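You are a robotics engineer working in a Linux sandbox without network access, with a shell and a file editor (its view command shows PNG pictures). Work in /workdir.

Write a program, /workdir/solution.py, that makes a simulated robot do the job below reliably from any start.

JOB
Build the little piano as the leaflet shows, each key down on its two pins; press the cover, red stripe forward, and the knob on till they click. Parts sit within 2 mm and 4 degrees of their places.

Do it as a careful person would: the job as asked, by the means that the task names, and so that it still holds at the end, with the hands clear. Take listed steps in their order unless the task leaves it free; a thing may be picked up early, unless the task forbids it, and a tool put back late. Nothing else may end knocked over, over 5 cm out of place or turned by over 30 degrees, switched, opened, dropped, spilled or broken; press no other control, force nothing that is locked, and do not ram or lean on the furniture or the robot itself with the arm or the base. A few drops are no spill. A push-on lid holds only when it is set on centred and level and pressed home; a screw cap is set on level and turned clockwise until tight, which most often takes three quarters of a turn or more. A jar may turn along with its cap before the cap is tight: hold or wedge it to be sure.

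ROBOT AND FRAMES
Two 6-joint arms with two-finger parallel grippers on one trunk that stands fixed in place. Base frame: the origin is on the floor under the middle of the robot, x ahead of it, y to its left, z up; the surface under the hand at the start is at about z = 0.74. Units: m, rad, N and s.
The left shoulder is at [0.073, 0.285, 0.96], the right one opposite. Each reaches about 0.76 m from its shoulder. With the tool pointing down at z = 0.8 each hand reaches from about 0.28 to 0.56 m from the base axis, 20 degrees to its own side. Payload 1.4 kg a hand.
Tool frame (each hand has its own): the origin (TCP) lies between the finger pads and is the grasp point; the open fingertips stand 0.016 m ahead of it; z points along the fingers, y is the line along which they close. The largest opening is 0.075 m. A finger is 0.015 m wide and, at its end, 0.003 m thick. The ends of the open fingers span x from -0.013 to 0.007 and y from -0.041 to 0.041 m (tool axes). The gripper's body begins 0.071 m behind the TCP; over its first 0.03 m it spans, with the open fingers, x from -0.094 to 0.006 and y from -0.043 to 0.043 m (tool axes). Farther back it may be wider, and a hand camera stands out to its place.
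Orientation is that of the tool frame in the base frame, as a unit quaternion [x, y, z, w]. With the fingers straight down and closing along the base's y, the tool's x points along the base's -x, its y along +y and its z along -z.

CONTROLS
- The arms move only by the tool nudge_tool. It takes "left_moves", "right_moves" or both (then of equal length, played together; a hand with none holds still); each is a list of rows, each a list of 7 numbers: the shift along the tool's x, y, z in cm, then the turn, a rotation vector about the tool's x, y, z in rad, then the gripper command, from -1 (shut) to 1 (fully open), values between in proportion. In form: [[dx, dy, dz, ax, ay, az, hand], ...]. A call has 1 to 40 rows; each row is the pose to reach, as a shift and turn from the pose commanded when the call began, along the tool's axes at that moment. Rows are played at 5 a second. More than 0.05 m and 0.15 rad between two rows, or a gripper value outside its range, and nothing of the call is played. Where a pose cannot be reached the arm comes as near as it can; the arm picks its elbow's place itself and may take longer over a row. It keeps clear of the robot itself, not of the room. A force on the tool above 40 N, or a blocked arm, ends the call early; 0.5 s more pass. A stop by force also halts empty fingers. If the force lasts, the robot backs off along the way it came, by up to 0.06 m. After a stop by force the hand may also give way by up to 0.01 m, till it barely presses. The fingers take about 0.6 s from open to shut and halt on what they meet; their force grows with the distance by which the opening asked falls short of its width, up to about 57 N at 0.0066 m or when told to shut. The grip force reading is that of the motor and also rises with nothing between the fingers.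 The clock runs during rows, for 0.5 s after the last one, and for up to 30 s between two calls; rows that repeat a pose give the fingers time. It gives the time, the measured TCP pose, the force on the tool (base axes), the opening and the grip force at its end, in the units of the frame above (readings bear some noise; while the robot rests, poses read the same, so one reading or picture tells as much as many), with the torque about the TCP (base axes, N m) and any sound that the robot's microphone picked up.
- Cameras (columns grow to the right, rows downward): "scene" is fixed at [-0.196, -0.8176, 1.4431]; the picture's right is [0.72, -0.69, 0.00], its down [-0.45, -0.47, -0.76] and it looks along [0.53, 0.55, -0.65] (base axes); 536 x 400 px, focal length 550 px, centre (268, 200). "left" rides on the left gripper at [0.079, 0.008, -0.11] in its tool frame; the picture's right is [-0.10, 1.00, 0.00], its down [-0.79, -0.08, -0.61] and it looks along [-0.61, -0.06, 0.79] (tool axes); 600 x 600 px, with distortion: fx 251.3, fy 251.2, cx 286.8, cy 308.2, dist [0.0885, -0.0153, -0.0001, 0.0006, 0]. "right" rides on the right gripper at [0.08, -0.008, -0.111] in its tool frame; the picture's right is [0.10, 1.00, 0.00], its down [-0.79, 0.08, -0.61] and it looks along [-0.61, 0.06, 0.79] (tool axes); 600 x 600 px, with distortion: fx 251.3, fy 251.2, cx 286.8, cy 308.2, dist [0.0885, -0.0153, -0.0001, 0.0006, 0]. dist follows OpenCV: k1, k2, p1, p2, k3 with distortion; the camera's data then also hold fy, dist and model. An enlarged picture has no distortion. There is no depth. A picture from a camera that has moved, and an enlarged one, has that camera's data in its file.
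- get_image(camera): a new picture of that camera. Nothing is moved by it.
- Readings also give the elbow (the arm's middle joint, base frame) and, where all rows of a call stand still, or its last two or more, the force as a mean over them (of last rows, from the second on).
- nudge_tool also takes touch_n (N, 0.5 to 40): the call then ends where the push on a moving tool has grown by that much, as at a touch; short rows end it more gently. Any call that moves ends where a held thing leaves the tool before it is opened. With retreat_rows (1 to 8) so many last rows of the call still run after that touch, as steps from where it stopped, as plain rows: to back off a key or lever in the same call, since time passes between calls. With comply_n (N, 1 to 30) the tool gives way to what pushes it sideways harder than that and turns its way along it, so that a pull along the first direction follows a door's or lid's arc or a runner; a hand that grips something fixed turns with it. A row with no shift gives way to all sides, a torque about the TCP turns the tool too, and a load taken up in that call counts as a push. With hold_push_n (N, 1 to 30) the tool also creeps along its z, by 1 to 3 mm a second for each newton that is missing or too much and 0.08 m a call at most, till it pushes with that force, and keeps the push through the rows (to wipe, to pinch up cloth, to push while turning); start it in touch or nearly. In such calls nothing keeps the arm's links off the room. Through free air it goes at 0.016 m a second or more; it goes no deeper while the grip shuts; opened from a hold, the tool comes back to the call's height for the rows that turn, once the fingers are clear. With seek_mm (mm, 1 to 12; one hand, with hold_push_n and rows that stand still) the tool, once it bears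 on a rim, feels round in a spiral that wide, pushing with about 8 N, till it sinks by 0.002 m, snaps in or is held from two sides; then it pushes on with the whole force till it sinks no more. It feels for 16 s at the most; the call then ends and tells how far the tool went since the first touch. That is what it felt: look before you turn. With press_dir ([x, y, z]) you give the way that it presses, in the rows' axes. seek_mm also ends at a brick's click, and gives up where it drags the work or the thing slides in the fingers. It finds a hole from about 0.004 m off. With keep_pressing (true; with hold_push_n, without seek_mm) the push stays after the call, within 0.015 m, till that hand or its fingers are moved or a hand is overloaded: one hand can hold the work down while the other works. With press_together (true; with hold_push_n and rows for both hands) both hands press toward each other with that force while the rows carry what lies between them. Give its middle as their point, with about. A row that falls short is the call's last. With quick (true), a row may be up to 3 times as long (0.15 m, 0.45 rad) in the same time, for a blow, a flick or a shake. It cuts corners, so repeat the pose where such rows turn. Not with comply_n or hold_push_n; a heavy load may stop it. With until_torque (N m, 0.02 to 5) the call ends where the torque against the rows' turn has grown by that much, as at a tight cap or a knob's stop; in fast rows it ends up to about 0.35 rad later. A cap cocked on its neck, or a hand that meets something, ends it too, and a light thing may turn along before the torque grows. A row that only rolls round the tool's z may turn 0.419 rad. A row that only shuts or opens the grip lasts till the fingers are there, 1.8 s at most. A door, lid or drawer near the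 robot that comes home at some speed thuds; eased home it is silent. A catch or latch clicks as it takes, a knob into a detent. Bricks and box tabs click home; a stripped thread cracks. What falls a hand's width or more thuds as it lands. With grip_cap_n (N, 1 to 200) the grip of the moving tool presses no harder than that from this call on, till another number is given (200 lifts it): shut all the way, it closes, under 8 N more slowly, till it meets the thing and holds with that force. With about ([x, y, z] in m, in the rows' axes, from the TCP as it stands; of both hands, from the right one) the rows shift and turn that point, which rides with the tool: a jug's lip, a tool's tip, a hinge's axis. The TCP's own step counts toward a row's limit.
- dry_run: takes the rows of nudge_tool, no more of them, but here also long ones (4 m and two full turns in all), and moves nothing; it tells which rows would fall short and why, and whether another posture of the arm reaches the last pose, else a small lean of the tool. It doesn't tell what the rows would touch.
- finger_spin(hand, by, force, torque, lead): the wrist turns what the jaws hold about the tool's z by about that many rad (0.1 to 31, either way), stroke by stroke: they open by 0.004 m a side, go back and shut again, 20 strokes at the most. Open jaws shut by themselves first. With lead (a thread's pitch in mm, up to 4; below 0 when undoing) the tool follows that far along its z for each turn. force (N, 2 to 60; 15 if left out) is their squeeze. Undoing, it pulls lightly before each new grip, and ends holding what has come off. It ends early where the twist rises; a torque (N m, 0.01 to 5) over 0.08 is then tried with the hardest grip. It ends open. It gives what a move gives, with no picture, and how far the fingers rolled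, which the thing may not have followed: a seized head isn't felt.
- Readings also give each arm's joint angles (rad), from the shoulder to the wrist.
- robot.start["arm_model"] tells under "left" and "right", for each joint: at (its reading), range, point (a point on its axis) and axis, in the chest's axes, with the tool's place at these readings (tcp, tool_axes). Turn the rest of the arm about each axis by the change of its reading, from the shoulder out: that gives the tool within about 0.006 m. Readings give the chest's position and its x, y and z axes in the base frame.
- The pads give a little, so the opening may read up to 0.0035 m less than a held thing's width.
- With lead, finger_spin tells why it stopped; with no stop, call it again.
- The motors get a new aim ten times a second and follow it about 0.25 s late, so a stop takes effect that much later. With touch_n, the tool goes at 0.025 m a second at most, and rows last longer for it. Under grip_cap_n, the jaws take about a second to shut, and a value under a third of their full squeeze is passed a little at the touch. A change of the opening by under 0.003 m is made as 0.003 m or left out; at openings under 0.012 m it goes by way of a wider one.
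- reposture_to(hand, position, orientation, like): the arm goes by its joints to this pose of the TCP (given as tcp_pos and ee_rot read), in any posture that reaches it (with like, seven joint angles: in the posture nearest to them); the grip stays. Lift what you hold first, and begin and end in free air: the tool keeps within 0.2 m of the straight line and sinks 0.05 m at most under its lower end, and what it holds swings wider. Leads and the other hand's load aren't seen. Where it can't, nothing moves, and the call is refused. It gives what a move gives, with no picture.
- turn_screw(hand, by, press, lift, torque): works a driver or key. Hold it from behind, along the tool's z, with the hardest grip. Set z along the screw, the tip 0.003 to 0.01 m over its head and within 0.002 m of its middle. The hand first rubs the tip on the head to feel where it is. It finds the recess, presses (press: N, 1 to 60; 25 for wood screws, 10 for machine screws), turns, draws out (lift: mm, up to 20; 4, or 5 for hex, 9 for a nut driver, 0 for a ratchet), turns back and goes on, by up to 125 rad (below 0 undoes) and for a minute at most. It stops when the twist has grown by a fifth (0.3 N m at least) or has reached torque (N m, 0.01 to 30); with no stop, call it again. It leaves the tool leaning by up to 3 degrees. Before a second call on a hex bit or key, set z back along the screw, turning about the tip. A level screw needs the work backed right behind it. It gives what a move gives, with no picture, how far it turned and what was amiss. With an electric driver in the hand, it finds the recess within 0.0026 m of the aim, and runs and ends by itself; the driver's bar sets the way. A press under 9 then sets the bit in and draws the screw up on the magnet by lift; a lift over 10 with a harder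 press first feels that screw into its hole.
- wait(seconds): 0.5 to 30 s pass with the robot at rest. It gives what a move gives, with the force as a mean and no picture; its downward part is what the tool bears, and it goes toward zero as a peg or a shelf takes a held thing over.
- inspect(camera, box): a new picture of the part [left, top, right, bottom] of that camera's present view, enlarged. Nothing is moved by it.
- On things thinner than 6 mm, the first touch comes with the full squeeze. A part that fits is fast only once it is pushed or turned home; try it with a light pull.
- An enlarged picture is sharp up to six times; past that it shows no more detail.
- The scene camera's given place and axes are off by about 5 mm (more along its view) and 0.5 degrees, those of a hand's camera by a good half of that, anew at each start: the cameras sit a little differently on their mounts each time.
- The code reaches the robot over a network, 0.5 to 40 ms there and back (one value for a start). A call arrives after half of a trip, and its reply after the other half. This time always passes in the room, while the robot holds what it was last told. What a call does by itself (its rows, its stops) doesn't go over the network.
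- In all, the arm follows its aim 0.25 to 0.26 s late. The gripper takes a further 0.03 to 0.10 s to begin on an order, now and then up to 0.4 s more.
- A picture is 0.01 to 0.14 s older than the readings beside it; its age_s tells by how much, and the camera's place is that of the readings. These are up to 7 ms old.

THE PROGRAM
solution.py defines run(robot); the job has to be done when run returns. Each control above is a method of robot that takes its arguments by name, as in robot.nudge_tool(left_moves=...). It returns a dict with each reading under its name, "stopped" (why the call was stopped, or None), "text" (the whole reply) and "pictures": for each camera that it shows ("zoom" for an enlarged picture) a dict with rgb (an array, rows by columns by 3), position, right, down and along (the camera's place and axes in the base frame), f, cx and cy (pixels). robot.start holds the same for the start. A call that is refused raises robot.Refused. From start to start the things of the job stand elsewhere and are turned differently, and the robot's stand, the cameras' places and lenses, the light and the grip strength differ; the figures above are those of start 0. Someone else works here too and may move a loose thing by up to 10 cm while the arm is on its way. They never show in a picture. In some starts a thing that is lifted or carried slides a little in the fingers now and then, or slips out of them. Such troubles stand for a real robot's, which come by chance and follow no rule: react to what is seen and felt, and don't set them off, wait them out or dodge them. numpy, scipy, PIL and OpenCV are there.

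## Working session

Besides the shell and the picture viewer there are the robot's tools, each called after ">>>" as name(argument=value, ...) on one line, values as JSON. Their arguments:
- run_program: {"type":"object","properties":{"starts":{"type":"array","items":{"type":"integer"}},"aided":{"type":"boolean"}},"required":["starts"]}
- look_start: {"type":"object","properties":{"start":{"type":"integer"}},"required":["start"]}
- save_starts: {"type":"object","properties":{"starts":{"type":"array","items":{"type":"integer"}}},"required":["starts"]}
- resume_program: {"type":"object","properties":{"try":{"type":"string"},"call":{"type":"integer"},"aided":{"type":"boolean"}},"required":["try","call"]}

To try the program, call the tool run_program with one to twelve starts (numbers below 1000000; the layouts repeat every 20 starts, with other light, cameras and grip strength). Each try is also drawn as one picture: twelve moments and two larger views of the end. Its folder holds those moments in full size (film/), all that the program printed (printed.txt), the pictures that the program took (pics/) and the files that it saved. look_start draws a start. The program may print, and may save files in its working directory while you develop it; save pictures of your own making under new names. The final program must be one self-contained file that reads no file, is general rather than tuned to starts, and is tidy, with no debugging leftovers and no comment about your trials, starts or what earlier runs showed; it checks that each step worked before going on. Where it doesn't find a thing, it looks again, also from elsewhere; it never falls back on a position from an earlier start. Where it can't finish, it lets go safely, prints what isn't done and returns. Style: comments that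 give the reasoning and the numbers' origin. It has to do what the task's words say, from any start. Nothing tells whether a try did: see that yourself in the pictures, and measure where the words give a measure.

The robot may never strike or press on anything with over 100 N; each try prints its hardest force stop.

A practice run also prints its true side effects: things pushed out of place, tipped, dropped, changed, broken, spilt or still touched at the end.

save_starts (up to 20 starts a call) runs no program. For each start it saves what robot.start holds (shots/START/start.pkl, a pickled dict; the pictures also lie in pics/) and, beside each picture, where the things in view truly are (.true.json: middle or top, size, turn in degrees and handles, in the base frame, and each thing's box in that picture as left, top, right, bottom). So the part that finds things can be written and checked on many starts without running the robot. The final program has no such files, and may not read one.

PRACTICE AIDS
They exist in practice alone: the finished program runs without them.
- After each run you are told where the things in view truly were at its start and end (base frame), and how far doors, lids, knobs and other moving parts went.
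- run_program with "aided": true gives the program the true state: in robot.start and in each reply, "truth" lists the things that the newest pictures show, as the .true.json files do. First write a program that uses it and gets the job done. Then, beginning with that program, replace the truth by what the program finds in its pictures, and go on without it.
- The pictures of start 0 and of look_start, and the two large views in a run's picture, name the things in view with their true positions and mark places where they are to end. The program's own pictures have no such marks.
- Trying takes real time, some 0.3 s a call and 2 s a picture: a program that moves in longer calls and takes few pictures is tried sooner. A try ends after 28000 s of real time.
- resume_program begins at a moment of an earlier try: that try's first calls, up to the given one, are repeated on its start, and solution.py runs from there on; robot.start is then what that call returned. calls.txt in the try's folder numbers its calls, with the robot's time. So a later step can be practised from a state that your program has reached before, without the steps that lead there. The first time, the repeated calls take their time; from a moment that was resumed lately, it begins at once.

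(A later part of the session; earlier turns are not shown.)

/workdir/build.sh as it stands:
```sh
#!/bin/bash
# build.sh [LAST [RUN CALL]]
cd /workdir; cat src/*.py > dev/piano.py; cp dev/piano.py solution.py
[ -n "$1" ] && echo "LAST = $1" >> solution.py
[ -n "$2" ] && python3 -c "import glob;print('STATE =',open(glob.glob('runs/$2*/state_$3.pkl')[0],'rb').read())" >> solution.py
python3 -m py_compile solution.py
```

```bash
cd /workdir; cat src/j_*.py src/k_*.py src/l_*.py src/y_*.py src/z_*.py
```

```text
# ----------------------------------------------------------------------------------------
# Finding a part that has fallen and may lie any way up, on anything
# ----------------------------------------------------------------------------------------

def unlikeness(tones, paint):
    """0 for tones that a paint can show, from deep shade to a lamp's glare, and 1 for quite other ones."""
    colour, side = divmod(int(paint), 2)
    shades, glares = ((0.25, 1.3), (0.2, 1.)), (-15, 0, 15, 35) + (60, 100) * (colour == BOARD)
    if colour in (GLOSS, CAP, BLACK):
        shades, glares = ((0.3, 3.), (0.2, 2.)), (0,)
    elif colour == WHITE:
        shades, glares = ((0.45, 1.2), (0.18, 0.75)), (0,)
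    shown = tone(np.maximum([shade * COLOURS[colour] + glare for shade in np.geomspace(*shades[side], 20)
                             for glare in glares], 0))
    hues = 0.14 if colour in (GLOSS, CAP) else 0.11 + 0.25 * np.linalg.norm(shown[:, 1:], axis=1).mean()
    tolerance = np.array([0.35, hues, hues])
    return np.minimum(cKDTree(shown / tolerance).query(tones / tolerance, distance_upper_bound=1)[0], 1) ** 2


def unlike_floor(tones, floor, reach):
    """The same for the floor, which is whatever a quarter of the floor pixels at reach around look like."""
    padded = np.pad(np.where(floor[..., None], tones, 9), ((reach, reach), (reach, reach), (0, 0)), constant_values=9)
    costs = []
    for angle in np.arange(16) * math.pi / 8:
        x, y = round(reach * (1 + math.cos(angle))), round(reach * (1 + math.sin(angle)))
        step = tones - padded[y:y + len(tones), x:x + len(tones)]
        step[..., 0] -= np.clip(step[..., 0], -0.4, 0.15)       # shadows
        costs.append(((step / (0.35, 0.14, 0.14)) ** 2).sum(2))
    return np.minimum(np.sort(costs, axis=0)[3], 1)


class Evidence:
    """By how much each of a part's paints explains a view better than the known things do."""

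    CELLS, SPAN = 380, 1.1          # a grid over the picture, and the tangent of half its angle

    def __init__(self, view, part, known):
        self.camera, ticks = view.camera, np.linspace(-self.SPAN, self.SPAN, self.CELLS)
        rays = np.stack(np.meshgrid(ticks, ticks, [1.]), -1)[:, :, 0]
        depth, paint = (a.reshape(rays.shape[:2]) for a in cast(view.blockers(known), rays.reshape(-1, 3)))
        pixels = view.picture.pixels(rays)
        tones, inside = tone(view.picture.colours(pixels)), view.picture.inside(pixels, 2)
        tones[..., 1:] -= np.median(tones[inside & (paint // 2 == GRIPPER)], axis=0)[1:]       # the fingers are grey
        self.depth = depth * (inside & (paint // 2 != GRIPPER))
        expected = unlike_floor(tones, inside & (paint == 2 * FLOOR), round(10 + 1.2 * np.sort(part.size)[1]))
        for p in np.unique(paint[paint != 2 * FLOOR]):
            expected[paint == p] = unlikeness(tones[paint == p], p)
        self.gains = np.zeros((2 * len(COLOURS), *paint.shape), np.float32)
        colours = list(dict.fromkeys(solid[3][0] // 2 for solid in part.shape.solids))
        for colour, side in product(colours, (0, 1)):
            gain = expected - unlikeness(tones, 2 * colour + side)
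            if colour == STRIPE or colour >= NOTE:      # small, but it tells which way is up
                gain += 2 * (gain - self.gains[2 * colours[0] + side])
            self.gains[2 * colour + side] = gain

    def at(self, points, paints, slack):
        """The gains at points that lie no more than slack behind the known things."""
        points = apply(inv(self.camera), points)
        cells = (points[..., :2] / np.maximum(points[..., 2:], 1) / self.SPAN + 1) * (self.CELLS - 1) / 2
        x, y = np.moveaxis(np.clip(cells + 0.5, 0, self.CELLS - 1).astype(int), -1, 0)
        return self.gains[paints, y, x] * (points[..., 2] < self.depth[y, x] + slack)


def skin(part):
    """Some 1000 points spread over a part, with their normals and colours, as seen along its six axes."""
    step, rows = math.sqrt(part.size @ np.roll(part.size, 1) / 600), []
    for x, y in ((0, 0), (180, 0), (90, 0), (-90, 0), (0, 90), (0, -90)):
        T = shift(z=5000) @ turn(x * DEG, y * DEG) @ shift(*-part.middle)
        ticks = [((np.arange(n) + 0.5) / n - 0.5) * size for size in np.abs(T[:2, :3]) @ part.size
                 for n in [round(size / step)]]
        grid = np.stack(np.meshgrid(*ticks, [5000.]), -1).reshape(-1, 3)
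        depth, paint = cast([(part.shape, T)], grid)
        points = apply(inv(T), grid * depth[:, None] / 5000)
        rows.append(np.c_[points, np.tile(-T[2, :3], (len(grid), 1)), paint // 2][paint > 1])
    rows = np.vstack(rows)
    if part.round:      # its wall is met by two of the six looks, which share the weight
        wall = np.abs(rows[:, 5]) < 0.5
        rows[wall, 3:5] = rows[wall, :2] / np.abs(rows[wall, :2]).sum(1, keepdims=True)
    return rows[:, :3], rows[:, 3:6], rows[:, 6].astype(int)


class Hunt:
    """The search for a part's pose in several views of point."""

    def __init__(self, part, views, known, point):
        self.part, self.views, self.point, self.relief = part, views, point, Relief(known)
        self.evidence = [Evidence(view, part, known) for view in views]
        self.points, self.normals, self.colours = skin(part)
        self.random = np.random.default_rng(0)
        self.axis = np.eye(3)[2] if part.round else part.long_axis

    def gains(self, evidence, poses):
        """For each pose, the mean gain over the part's outline in one view."""
        turns = poses[:, :3, :3].transpose(0, 2, 1)
        points, normals = self.points @ turns + poses[:, None, :3, 3], self.normals @ turns
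        facing = np.maximum(normals @ unit(evidence.camera[:3, 3] - points.mean(1))[..., None], 0)[..., 0]
        gains = evidence.at(points, 2 * self.colours + (normals[..., 2] < 0.5), 3)
        return (facing * gains).sum(1) / (len(self.points) / 4)

    def merit(self, poses):
        """The gain in all views, less a cost for floating above the known things or being sunk in them."""
        gaps = self.relief.gaps(self.points @ poses[:, :3, :3].transpose(0, 2, 1) + poses[:, None, :3, 3])
        floating, sunk = np.maximum(np.quantile(gaps, 0.1, axis=1) - 4, 0), np.maximum(-gaps - 1, 0).mean(1)
        return np.mean([self.gains(e, poses) for e in self.evidence], axis=0) - 0.005 * floating - 0.1 * sunk

    def align(self, T):
        """Takes out the few millimetres by which the views disagree on a part at T."""
        for evidence in self.evidence:
            moves = np.array([shift(*evidence.camera[:3, :2] @ xy) for xy in product(np.arange(-3, 3.1, 0.5), repeat=2)])
            merits = self.gains(evidence, moves @ T) - 0.002 * (moves[:, :3, 3] ** 2).sum(1)
            evidence.camera = inv(moves[merits.argmax()]) @ evidence.camera

    def hole_down(self, T):
        """The knob's pose T or its reverse: its underside has a hole, its top is plain."""
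        other, merit = T @ shift(*2 * KNOB.middle) @ turn(x=math.pi), 0.
        for view, evidence in zip(self.views, self.evidence):
            for sign, P in ((1, T), (-1, other)):
                facing = unit(P[:3, 3] - view.camera[:3, 3]) @ P[:3, 2]
                if facing > 0.3:
                    merit += sign * facing * (view.hole_darkness(view.picture, view.camera @ inv(evidence.camera) @ P, 1.4) - 0.07)
                    log('   hole', sign, facing, view.hole_darkness(view.picture, view.camera @ inv(evidence.camera) @ P, 1.4))  #D
        return T if merit >= 0 else other

    def climb(self, T, scale, rounds):
        """Improves T by trying random moves and keeping the mean of the best. Gives (merit, pose)."""
        spread = scale * np.r_[3 + 5 * self.axis, (0.3, 0.3, 0.01) if self.part.round else 0.05 + 0.3 * self.axis]
        centre = shift(*self.part.middle)
        for _ in range(rounds):
            moves = self.random.normal(size=(60, 6)) * spread
            best = moves[np.argsort(self.merit(T @ centre @ [twist(move) for move in moves] @ inv(centre)))[-10:]]
            T, spread = T @ centre @ twist(best.mean(0)) @ inv(centre), (spread + best.std(0)) / 2
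        return self.merit(T[None])[0], T

    def ways_round(self, T):
        """The poses in which the part fills about the same room as at T."""
        if self.part.round:
            middle = shift(*apply(T, self.part.middle))
            turns = [middle @ turn(z=a) @ turn(y=90 * DEG) for a in np.arange(4) * 45 * DEG] + [middle]
        else:
            turns = [T @ shift(*self.part.middle) @ turn(z=end) @ turn(*roll * self.axis)
                     for end in (0, math.pi) for roll in np.arange(4) * 90 * DEG]
        return [P @ shift(*-self.part.middle) for P in turns]

    def bars(self, far):
        """Rough poses: along the two lines, no farther out than far, that have the part's colour best."""
        paint = 2 * np.bincount(self.colours).argmax()

        def gain(points):
            gains = [np.maximum(e.at(points, paint, -4), e.at(points, paint + 1, -4)) for e in self.evidence]
            return np.mean(gains, axis=0) * (points[..., 2] > TABLE)

        ticks, count = np.arange(-150, 150, 4.), 6000
        grid = np.stack(np.meshgrid(ticks, ticks, np.arange(5, 80, 4.)), -1).reshape(-1, 3) + (*self.point[:2], TABLE)
        grid = grid[grid[:, 0] < far]
        seeds = self.random.choice(grid[np.argsort(gain(grid))[-600:]], count)
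        angles = self.random.uniform(0, math.pi, count), self.random.normal(0, 0.12, count)
        turns = Rotation.from_euler("ZY", np.transpose(angles)).as_matrix()
        along = turns[:, :, 0] * self.part.size.max()
        middles = seeds + along * self.random.uniform(-0.45, 0.45, (count, 1))
        scores = gain(middles[:, None] + along[:, None] * np.linspace(-0.47, 0.47, 20)[:, None]).mean(1)
        first = scores.argmax()
        apart = np.linalg.norm(np.cross(middles - middles[first], turns[first, :, 0]), axis=1) > 15
        along_x = turn(z=-math.atan2(self.axis[1], self.axis[0])) @ shift(*-self.part.middle)
        return [pose(turns[i], middles[i]) @ along_x for i in (first, np.where(apart, scores, -1).argmax())]

    def best(self, bars):
        tried = sorted((self.climb(T, 1., 9) for bar in bars for T in self.ways_round(bar)), key=lambda t: -t[0])
        tried = [self.climb(T, 0.5, 14) for _, T in tried[:4]]
        self.tried = sorted(tried, key=lambda t: -t[0])  #D
        return max(tried, key=lambda t: t[0])


# ----------------------------------------------------------------------------------------
# Bringing a fallen part back, and the job as a whole
# ----------------------------------------------------------------------------------------

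FOUND = 0.24                # share of a part's outline that nothing else explains; chance mostly gives less
ALL_SIDES = ((0, 0, 0), (0.9, 0.45, 0), (-0.9, -0.45, 0), (0, 0, 0.65), (1.5, 0, -0.5))    # roll, slant, lean
LEAN_LIMITS = -33 * DEG, 40 * DEG       # of pitch; beyond them the hand's body or camera nears the table
HANDS_APART = 45.           # along a part that both hands hold: a finger's reach along it, and some to spare


class Hold:
    """A grasp on any side of a part, at place along its length. Roll turns it about that; 0 is from above.

    The fingertips reach sink beyond the middle of the part's cross-section.
    """

    def __init__(self, part, place, roll, heading, pitch=0., sink=3.):
        self.part, self.place, self.roll, self.heading, self.pitch = part, place, roll, heading, pitch
        axis = part.long_axis
        corners = np.vstack([c for c, *_ in part.shape.solids if (c @ axis).min() - 10 < place < (c @ axis).max() + 10])
        middle = (corners.min(0) + corners.max(0)) / 2
        self.middle = shift(*middle + axis * (place - middle @ axis))
        self.grasp = self.middle @ turn(*roll * axis) @ grasp_pose((0, 0, 0), heading, pitch) @ shift(z=sink)
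        self.width = np.ptp(corners @ self.grasp[:3, 1])

    def slanted(self, angle):
        return self.middle @ turn(*angle * self.part.long_axis) @ inv(self.middle) @ self.grasp


def headings(part):
    ahead = math.atan2(part.long_axis[1], part.long_axis[0])
    return ahead + (np.arange(24) * 15 * DEG if part.round else np.array([0, math.pi]))


def holds_on(part):
    """All holds worth trying, each with a cost. The knob is held by its wall, from any direction."""
    if part.round:
        choices = product([0], [0], headings(part), np.arange(-175, 180, 10) * DEG, (3, 0))
    else:
        choices = product((0, -0.15, 0.15, -0.3, 0.3), np.arange(4) * 90 * DEG, headings(part), PITCHES, (3, 0, -4))
    for offset, roll, heading, pitch, sink in choices:
        place = (part.middle + offset * part.size) @ part.long_axis
        awry = 4 * abs(pitch) if part.round else (pitch / 0.3) ** 2 + 3 * (roll != 0)
        yield awry + (offset / 0.25) ** 2 + 0.4 * (3 - sink), Hold(part, place, roll, heading, pitch, sink)


class Builder(Worker):
    def locate(self, part, point):
        """The pose of a part that lies any way up within 150 mm of point, or None."""
        for _ in range(3):
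            views = [view for view in (self.look_at(point, 270., *angles) for angles in ALL_SIDES) if view]
            if len(views) < 2:
                return None
            hunt = Hunt(part, views, self.known, point)
            merit, T = hunt.best(hunt.bars(self.far + 40))
            log('hunt', part.name, len(views), point, merit, brief(T))  #D
            for view in views: keep('hunt', view, [view.picture], part.name, point, T, self.bed, len(self.piano), [(s.part.name, s.pose) for s in self.loose if s.views > 1])  #D
            if merit < FOUND / 2:
                return None
            point, before = apply(T, part.middle), point
            if np.linalg.norm(point[:2] - before[:2]) < 40:     # else it is seen better from elsewhere
                break
        hunt.align(T)
        merit, T = hunt.best([T])
        log('located', merit, apply(T, part.middle), T[2, :3] * 100, ['%.2f/%d' % (m, np.linalg.norm(untwist(inv(T) @ P)[3:]) / DEG) for m, P in hunt.tried])  #D
        if merit < FOUND:
            return None
        return hunt.hole_down(T) if part.round else T

    def fell_home(self, part, seat, T):
        """Whether a part found at T is in its seat. Off its pins, it could not lie as low as it is felt to."""
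        errors = hole_errors(part, inv(self.bed @ seat) @ T)
        if np.abs(errors).max() > 7 or tilt_of(T) > 20 * DEG:
            return False
        grasps = [grasp_on(part, backward, pitch) for pitch in PITCHES for backward in range(1 + (part is COVER))]
        arm, grasp = min(product(self.arms, grasps), key=lambda way: self.strain(way[0], self.bed @ seat @ way[1]))
        force, slack = (PRESS + 2, 1.5) if part in PUSH_FITS else (0., 2.5)
        return all(abs(self.feel(arm, part, seat, grasp, point, force)) < slack for point in 0.7 * part.holes)

    def lies_free(self, part, T):
        """Whether a part at T is upright on the floor, with room for the fingers all round."""
        around = np.vstack([part.outline + (dx, dy, 6) for dx, dy in product((-15, 0, 15), repeat=2)])
        return tilt_of(T) < 15 * DEG and T[2, 3] < LEVEL + 5 and self.relief().gaps(apply(T, around) + (0, 0, 6)).min() > 0

    def best_hold(self, part, T):
        """The arm, hold, tool pose and opening with which the fingers best get at a part at T.

        They may come in up to 24 degrees askew, since the pads set the part square as they shut.
        """
        relief, options = self.relief(), []
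        for cost, hold in holds_on(part):
            for slant in (0,) if part.round else np.array([0, 12, -12, 24, -24]) * DEG:
                tool = T @ hold.slanted(slant)
                lean = math.acos(-tool[2, 2]) if not part.round else 2 * abs(tool[2, 1])
                if -tool[2, 2] > math.cos(42 * DEG):
                    options.append((cost + (slant / 0.3) ** 2 + (lean / 0.4) ** 2 + self.random.random(), hold, slant, tool))
        best = (math.inf,)
        for cost, hold, slant, tool in sorted(options, key=lambda option: option[0]):
            if cost > best[0]:
                break
            for room in (22, 14, 8):
                opening = hold.width + room + 15 * abs(slant)
                points = hand_points(opening)
                gaps = relief.gaps(apply(tool, np.vstack([points - (0, 0, back) for back in (0, 15, 30)])), True)
                tight = 0.08 * (22 - room) + 0.7 * max(0., 1 - gaps.min())
                for arm in self.arms:
                    best = min(best, (cost + tight + self.strain(arm, tool), arm, hold, tool, opening), key=lambda way: way[0])
        if best[0] > 40:
            raise Stuck("the %s has fallen where the fingers cannot get at it" % part.name)
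        log('hold', best[0], best[1].side, best[2].place, np.degrees([best[2].roll, best[2].heading, best[2].pitch]), best[3][:3, 2] * 100, best[2].width, best[4])  #D
        return best[1:]

    def grip(self, arm, hold, tool):
        """Moves in along the fingers to the pose tool and shuts them. False if they meet nothing."""
        arm.glide(tool, 3.)
        log('   at hold', brief(inv(tool) @ arm.tool), arm.halted)  #D
        off = (inv(tool) @ arm.tool)[:3, 3] * (1, 0, 1)
        arm.jaws(hold.width + 1)        # sets the part square before the pads press hard
        return arm.take(hold.part, hold.grasp @ shift(*off))

    def best_meeting(self, giver, hold):
        """A pose between the arms for the held part, and a hold from its top for the other hand there."""
        taker, part = self.other(giver), hold.part
        place = hold.place + math.copysign(HANDS_APART, part.middle @ part.long_axis - hold.place)
        holds, best = [Hold(part, place, 0., heading) for heading in headings(part)], (0.25, None, None)
        for rotation, z in product(Rotation.random(4000, self.random).as_matrix(), (950, 1020)):
            T = pose(rotation, (330, 0, z)) @ inv(hold.middle)
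            given = T @ giver.grasp
            if given[2, 2] > 0.2 or giver.margin(given) < best[0]:
                continue
            for other in holds:
                taken = T @ other.grasp
                apart = (taken - given)[1, 2] * np.sign(giver.base[1])      # each wrist stays on its own side
                room = min(giver.margin(given), taker.margin(taken), taker.margin(taken @ shift(z=-60)), apart - 0.7)
                if room > best[0] and taken[2, 2] < 0.2:
                    best = room, T, other
        log('meeting', best[0], best[1] is not None and [(best[1] @ G)[:3, 2] * 100 for G in (giver.grasp, best[2].grasp)])  #D
        return best[1:]

    def hand_over(self, giver, hold):
        """The other hand takes the held part from its top. Gives its hold, or None if it missed."""
        taker, (T, new) = self.other(giver), self.best_meeting(giver, hold)
        if T is None:
            return None
        self.park(taker)
        self.rise(giver, CLEAR_HEIGHT + 70)
        giver.move(T @ giver.grasp)
        taker.jaws(new.width + 26)
        tool = giver.tool @ inv(giver.grasp) @ new.grasp
        taker.move(tool @ shift(z=-110))
        taker.move(tool @ shift(z=-40), 15.)
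        keep('meet', View(taker), [taker.picture()], hold.part.name, giver.tool @ inv(giver.grasp))  #D
        leaver = giver if self.grip(taker, new, tool) else taker
        log('   taken', taker.width, giver.reply[giver.side + '_wrist_force'], taker.reply[taker.side + '_wrist_force'])  #D
        leaver.part = None
        leaver.jaws(55)
        leaver.glide(leaver.tool @ shift(z=-60), 5.)
        self.park(leaver)
        return new if leaver is giver else None

    def retrieve(self, part, T):
        """Picks up a part that lies at T and lays it on a free spot, as nearly upright as may be.

        A key or the cover is righted by changing hands. The knob is picked with the hand leaning
        one way and set down with it leaning the other, and tips the rest of the way by itself.
        """
        arm, hold, tool, opening = self.best_hold(part, T)
        self.go(arm, shift(z=40) @ tool @ shift(z=-28))
        arm.jaws(opening)
        arm.settle(tool @ shift(z=-28), TIP, (1.5, 3), 3)
        if not self.grip(arm, hold, tool):
            arm.jaws(opening)
            arm.glide(tool @ shift(z=-30), 4.)
            self.lose(Sighting(part, T, 0.))
            return
        log('   gripped', arm.width)  #D
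        arm.glide(shift(z=35) @ arm.tool, 4.)
        taken = hold.roll and self.hand_over(arm, hold)
        if taken:
            arm, hold = self.other(arm), taken
        upright = Hold(part, hold.place, 0., hold.heading, np.clip(hold.pitch, *LEAN_LIMITS)).grasp
        lowest = apply(upright @ inv(arm.grasp), part.shape.corners)[:, 2].min()
        arm.grasp = shift(z=-lowest - 1.5) @ upright        # as if it were upright, with its lowest point as its base
        self.lose(self.put_aside(arm))      # a new look has to show how it has come to lie

    def find_again(self, part, seat):
        """Seeks a part that is not where it was, and makes it fit to be picked. True if it is in its seat."""
        wanted = [part] * (len(self.sightings(part)) + 1)
        places = [seen.middle[:2] for seen in self.loose[::-1] if seen.part is part and seen.views < 2][:3]
        fallen, self.fallen = self.fallen, False
        for points in (places, self.table):
            if not (fallen and points is places) and self.seek(wanted, points):
                return False
            T = next((T for T in (self.locate(part, point) for point in points) if T is not None), None)
            if T is None:
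                continue
            if self.fell_home(part, seat, T):
                return True
            if not (self.lies_free(part, T) and self.seek(wanted, [apply(T, part.middle)[:2]])):
                self.retrieve(part, T)
            return False
        raise Stuck("the %s is not to be found" % part.name)

    def add(self, part, seat):
        """One step of the leaflet."""
        self.clutter = []
        for _ in range(16):
            try:
                step = self.fetch if self.sightings(part) and not self.fallen else self.find_again
                if step(part, seat):
                    self.piano.append((part.shape, seat))
                    return
            except Slipped:
                arm = next(arm for arm in self.arms if arm.part)
                log('SLIPPED', brief(arm.tool))  #D
                lost, arm.part = Sighting(part, arm.tool @ inv(arm.grasp), 0.), None
                for seen in self.sightings(part):
                    if np.linalg.norm(seen.middle - lost.middle) < 35:      # it was only just being lifted
                        self.lose(seen)
                self.lose(lost)
                arm.jaws(max(arm.width, arm.gripped + 8))
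                self.rise(arm, CLEAR_HEIGHT)
                arm.jaws(FULL_OPENING)
        raise Stuck("the %s would not go in" % part.name)

    def withdraw(self):
        """Lays down whatever is still held, and takes both hands away from the work."""
        for arm in self.arms:
            if arm.part:
                with suppress(Stuck, Slipped):
                    self.put_aside(arm)
                arm.part = None
            arm.jaws(max(arm.width, 30))
            self.park(arm)


def run(robot):
    worker = Builder(robot)
    try:
        worker.calibrate()
        worker.take_stock()
        worker.place_bed()
        for part, seat in STEPS:
            worker.add(part, seat)
        print("The piano is built.")
    except (Stuck, robot.Refused) as trouble:
        left = [part.name for part, _ in STEPS[len(worker.piano) - 1:]]
        print("Stopped: %s. Not put on: %s." % (trouble, ", ".join(left)))
    with suppress(robot.Refused):
        worker.withdraw()
import io, os  #D
class Counted:  #D
    def __init__(self, robot, calls=0): self.robot, self.calls = robot, calls  #D
    def __getattr__(self, name):  #D
        f = getattr(self.robot, name)  #D
        if name in ('start', 'Refused'): return f  #D
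        def call(**k): self.calls += 1; return f(**k)  #D
        return call  #D
SHARED = [BED, *WHITES, SHARP, COVER, KNOB] + [p.shape for p in (*WHITES, SHARP, COVER, KNOB)]  #D
class Saver(pickle.Pickler):  #D
    def persistent_id(self, o): return 'robot' if isinstance(o, Counted) else next((i for i, s in enumerate(SHARED) if s is o), None)  #D
def checkpoint(w, tag):  #D
    robot = w.arms[0].robot  #D
    state = {**w.__dict__, 'arms': [{**a.__dict__, 'reply': {k: v for k, v in a.reply.items() if k != 'pictures'}} for a in w.arms], 'loose': [s.__dict__ for s in w.loose]}  #D
    with open('state_%d.pkl' % robot.calls, 'wb') as f: Saver(f).dump((robot.calls, state))  #D
    log('CHECKPOINT', robot.calls, tag)  #D
def restore(cls, robot, data):  #D
    u = pickle.Unpickler(io.BytesIO(data)); u.persistent_load = lambda i: robot if i == 'robot' else SHARED[i]  #D
    robot.calls, state = u.load()  #D
    def make(c, d): o = c.__new__(c); o.__dict__.update(d); return o  #D
    return make(cls, {'clutter': [], 'fallen': False, 'random': np.random.default_rng(0), **state, 'arms': [make(Arm, {'clicks': 0, 'gripped': 0., **a}) for a in state['arms']], 'loose': [make(Sighting, {'rim': 0., 'prised': 0, 'refused': -math.inf, **s}) for s in state['loose']]})  #D
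STATE, LAST = None, 15  #D
def run(robot):
    robot = Counted(robot)
    worker = restore(Builder, robot, STATE) if STATE else Builder(robot)
    try:
        try:
            if worker.bed is None:
                worker.calibrate()
                worker.take_stock()
                checkpoint(worker, 'stock')
            if len(worker.piano) == 1:
                worker.place_bed()
            for part, seat in STEPS[len(worker.piano) - 1:LAST]:
                checkpoint(worker, part.name)
                worker.add(part, seat)
            print('built')
        except Stuck as e:
            print(e, len(worker.piano) - 1)
            log('STUCK', e)
        worker.withdraw()
    finally:
        pickle.dump(KEPT, open('kept.pkl', 'wb'))
```

```bash
cd /workdir; ./build.sh; cp -r src /tmp/src_ctx_start; tail -5 solution.py; cat dev/lg.py; cat dev/xe.py; cat dev/lr.py
```

```text
            print(e, len(worker.piano) - 1)
            log('STUCK', e)
        worker.withdraw()
    finally:
        pickle.dump(KEPT, open('kept.pkl', 'wb'))
import sys,glob,re,numpy as np
# condensed log: one line per pick, with anomalies
def nums(s): return [float(x) for x in re.findall(r'-?\d+\.?\d*',s)]
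for d in sorted(glob.glob('/workdir/runs/%s*'%sys.argv[1])):
    print('==',d.split('/')[-1]); row=''; prev=None; quiet=[]
    def flush():
        global row
        if row: print(row) if '!' in row or len(sys.argv)>2 else quiet.append(row.split()[0])
        row=''
    for l in open(d+'/log.txt'):
        l=l[5:].strip(); w=l.split()
        if not w: continue
        if w[0]=='pick': flush(); row=' '.join(w[1:-2]).replace('back','b').replace('pitch','p').replace('slant','s').replace('cost','c'); nh=0; ng=0
        elif w[0] in('again','closer'):
            if float(w[1])<0.6: row+=' !%s%s'%(w[0],w[1])
        elif w[0]=='at': 
            e=nums(l); row+=' z%.1f'%e[2]+('!' if abs(e[2])>2.5 or np.hypot(*e[:2])>4 else '')
        elif w[0]=='hold':
            e=nums(l)
            if min(e[:2])<55 or max(map(abs,e[4:7]))>4.5 or max(map(abs,e[7:]))>3: row+=' !hold%s'%(e[:2]+e[4:],)
        elif w[0]=='holes': nh+=1; row+='.'+('!' if nh==7 else '')
        elif w[0]=='glide': ng+=1; row+=' G'+('!%s '%prev if ng>1 else ''); prev=nums(l)[:7]
        elif w[0]=='felt': row+=' f%.1f'%float(w[1])+('!' if abs(float(w[1]))>1.6 else '')
        elif w[0]=='pressed': row+=' P'+w[1]+('!' if w[1]!='1' else '')
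        elif w[0]=='bed' and w[1] not in('at','view'):
            e=nums(l)
            if min(e[:2])<50: row+=' !bed%s'%e[:2]
        elif w[0]=='PLAY' and 'snap' not in l: row+=' !'+l[:150]
        elif w[0] in('SLIPPED','STUCK','set'): row+=' !'+l[:60]
        elif w[0]=='calibrated': print('cal',np.sort(nums(l.split(']')[0]))[[6,-2,-1]] if len(nums(l.split(']')[0]))>7 else l,end=' ')
        elif w[0]=='stroke': print('stroke',w[1],w[-2]+'/'+w[-1],end=' ')
        elif w[0]=='survey': row+=' S' if row else ''; print('s',end='') if not row else 0
        elif w[0]=='CHECKPOINT' and w[2]=='C': print()
    flush(); print('quiet:',len(quiet))

def drop(w, part, seat, rng):
    target = w.bed @ seat
    for _ in range(3):
        if not w.sightings(part): w.find_again(part, seat)
        way = min((w.best_way(w.ways_to_pick(s), target) for s in w.sightings(part)), key=lambda o: o[0])[1]
        if way is None: way = w.ways_to_pick(w.sightings(part)[0], True)[0]
        if w.pick(way): break
    else: return
    arm = way.arm
    w.rise(arm, CLEAR_HEIGHT)
    stage, angle = rng.uniform(0.1, 1.), rng.uniform(-1, 1) * TILT
    P = blend(arm.tool, w.hover(arm, seat), stage); P[2, 3] = max(P[2, 3], CLEAR_HEIGHT - 10)
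    for f in (1, -1, 0.5, -0.5, 0):
        if arm.margin(P @ turn(x=angle * f)) > 0.1: break
    arm.move(P @ turn(x=angle * f))
    at = arm.tool @ inv(arm.grasp); arm.part = None
    arm.jaws(part.width + 14)
    w.lose(Sighting(part, at, 0.))
    arm.jaws(75); w.rise(arm, CLEAR_HEIGHT + 30)
    log('DROPPED', part.name, stage, angle * f / DEG, apply(at, part.middle))
TILT = 0.7
_locate = Builder.locate
def locate(self, part, point):
    T = _locate(self, part, point)
    name = {'sharp': 'sharp key', 'cover': 'key cover', 'knob': 'volume knob'}.get(part.name, part.name.lower() + ' note key')
    arm = max(self.arms, key=lambda a: abs(abs(a.tool[1, 3]) - 430) + abs(a.tool[2, 3] - 980))
    c = [t for t in arm.robot.get_image(camera=arm.side).get('truth', []) if t['name'] == name]
    p = point[:2] if T is None else apply(T, part.middle)[:2]
    t = min(c, key=lambda t: np.linalg.norm(np.array(t['centre'][:2]) * 1e3 - p), default=None)
    log('TRUTH', t and (np.array(t['centre']) * 1e3, t['tilt'], t['yaw']), 'found', T is not None and (round(tilt_of(T) / DEG), round(math.degrees(math.atan2(T[1, 0], T[0, 0])))))
    return T
Builder.locate = locate
def run(robot):
    w = restore(Builder, Counted(robot), STATE); rng = np.random.default_rng(SEED)
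    try:
        for part, seat in STEPS[len(w.piano) - 1:LAST]:
            checkpoint(w, part.name)
            try:
                if not w.fallen: drop(w, part, seat, rng); checkpoint(w, 'dropped')
            except Slipped:
                a = next(a for a in w.arms if a.part); w.lose(Sighting(part, a.tool @ inv(a.grasp), 0.)); a.part = None; a.jaws(75); log('DROPPED by itself')
            w.add(part, seat)
        print('built')
    except Stuck as e:
        print(e); log('STUCK', e)
    finally:
        pickle.dump(KEPT, open('kept.pkl', 'wb'))
    w.withdraw()
import sys,glob,re
for d in sorted(glob.glob('/workdir/runs/%s*'%sys.argv[1])):
    print('==',d.split('/')[-1])
    for l in open(d+'/log.txt'):
        w=l[5:].split()
        if not w: continue
        s=re.sub(r'\s+',' ',l[5:].strip()).replace('array','').replace('[ ','[')
        s=re.sub(r'(\d)\.\d?(?=[\] ,])',r'\1',s)
        if w[0]=='CHECKPOINT' and w[2]=='dropped': print('@'+w[1],end=' ')
        elif w[0]=='DROPPED': print('\nDROP',' '.join(w[1:2]),end=' ')
        elif w[0]=='hunt': print('h%s'%re.findall(r'\] (-?\d\.\d+)',l)[0],end=' ')
        elif w[0]=='located': print('L',w[1],re.findall(r'\[.*?\]',s)[0],end=' ')
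        elif w[0]=='TRUTH': print('T'+s[5:],end=' | ')
        elif w[0]=='hold' and len(w)>2 and w[2] in('left','right'): print('H',w[1],w[2],re.findall(r'\[.*?\]',s)[0],end=' ')
        elif w[0] in('gripped','taken','meeting'): print(w[0][:4],w[1],end=' ')
        elif w[0]=='at' and w[1]=='hold' and 'True' in l: print('HALT',s,end=' ')
        elif w[0]=='PLAY' and 'snap' not in l: print('!',s[5:110],end=' ')
        elif w[0] in('SLIPPED','STUCK'): print('!',s,end=' ')
        elif w[0]=='set': print('set',end=' ')
        elif w[0]=='survey': print('s',end='')
        elif w[0]=='pick': print(' P',end=' ')
        elif w[0]=='felt': print('f'+w[1],end=' ')
    print()
```

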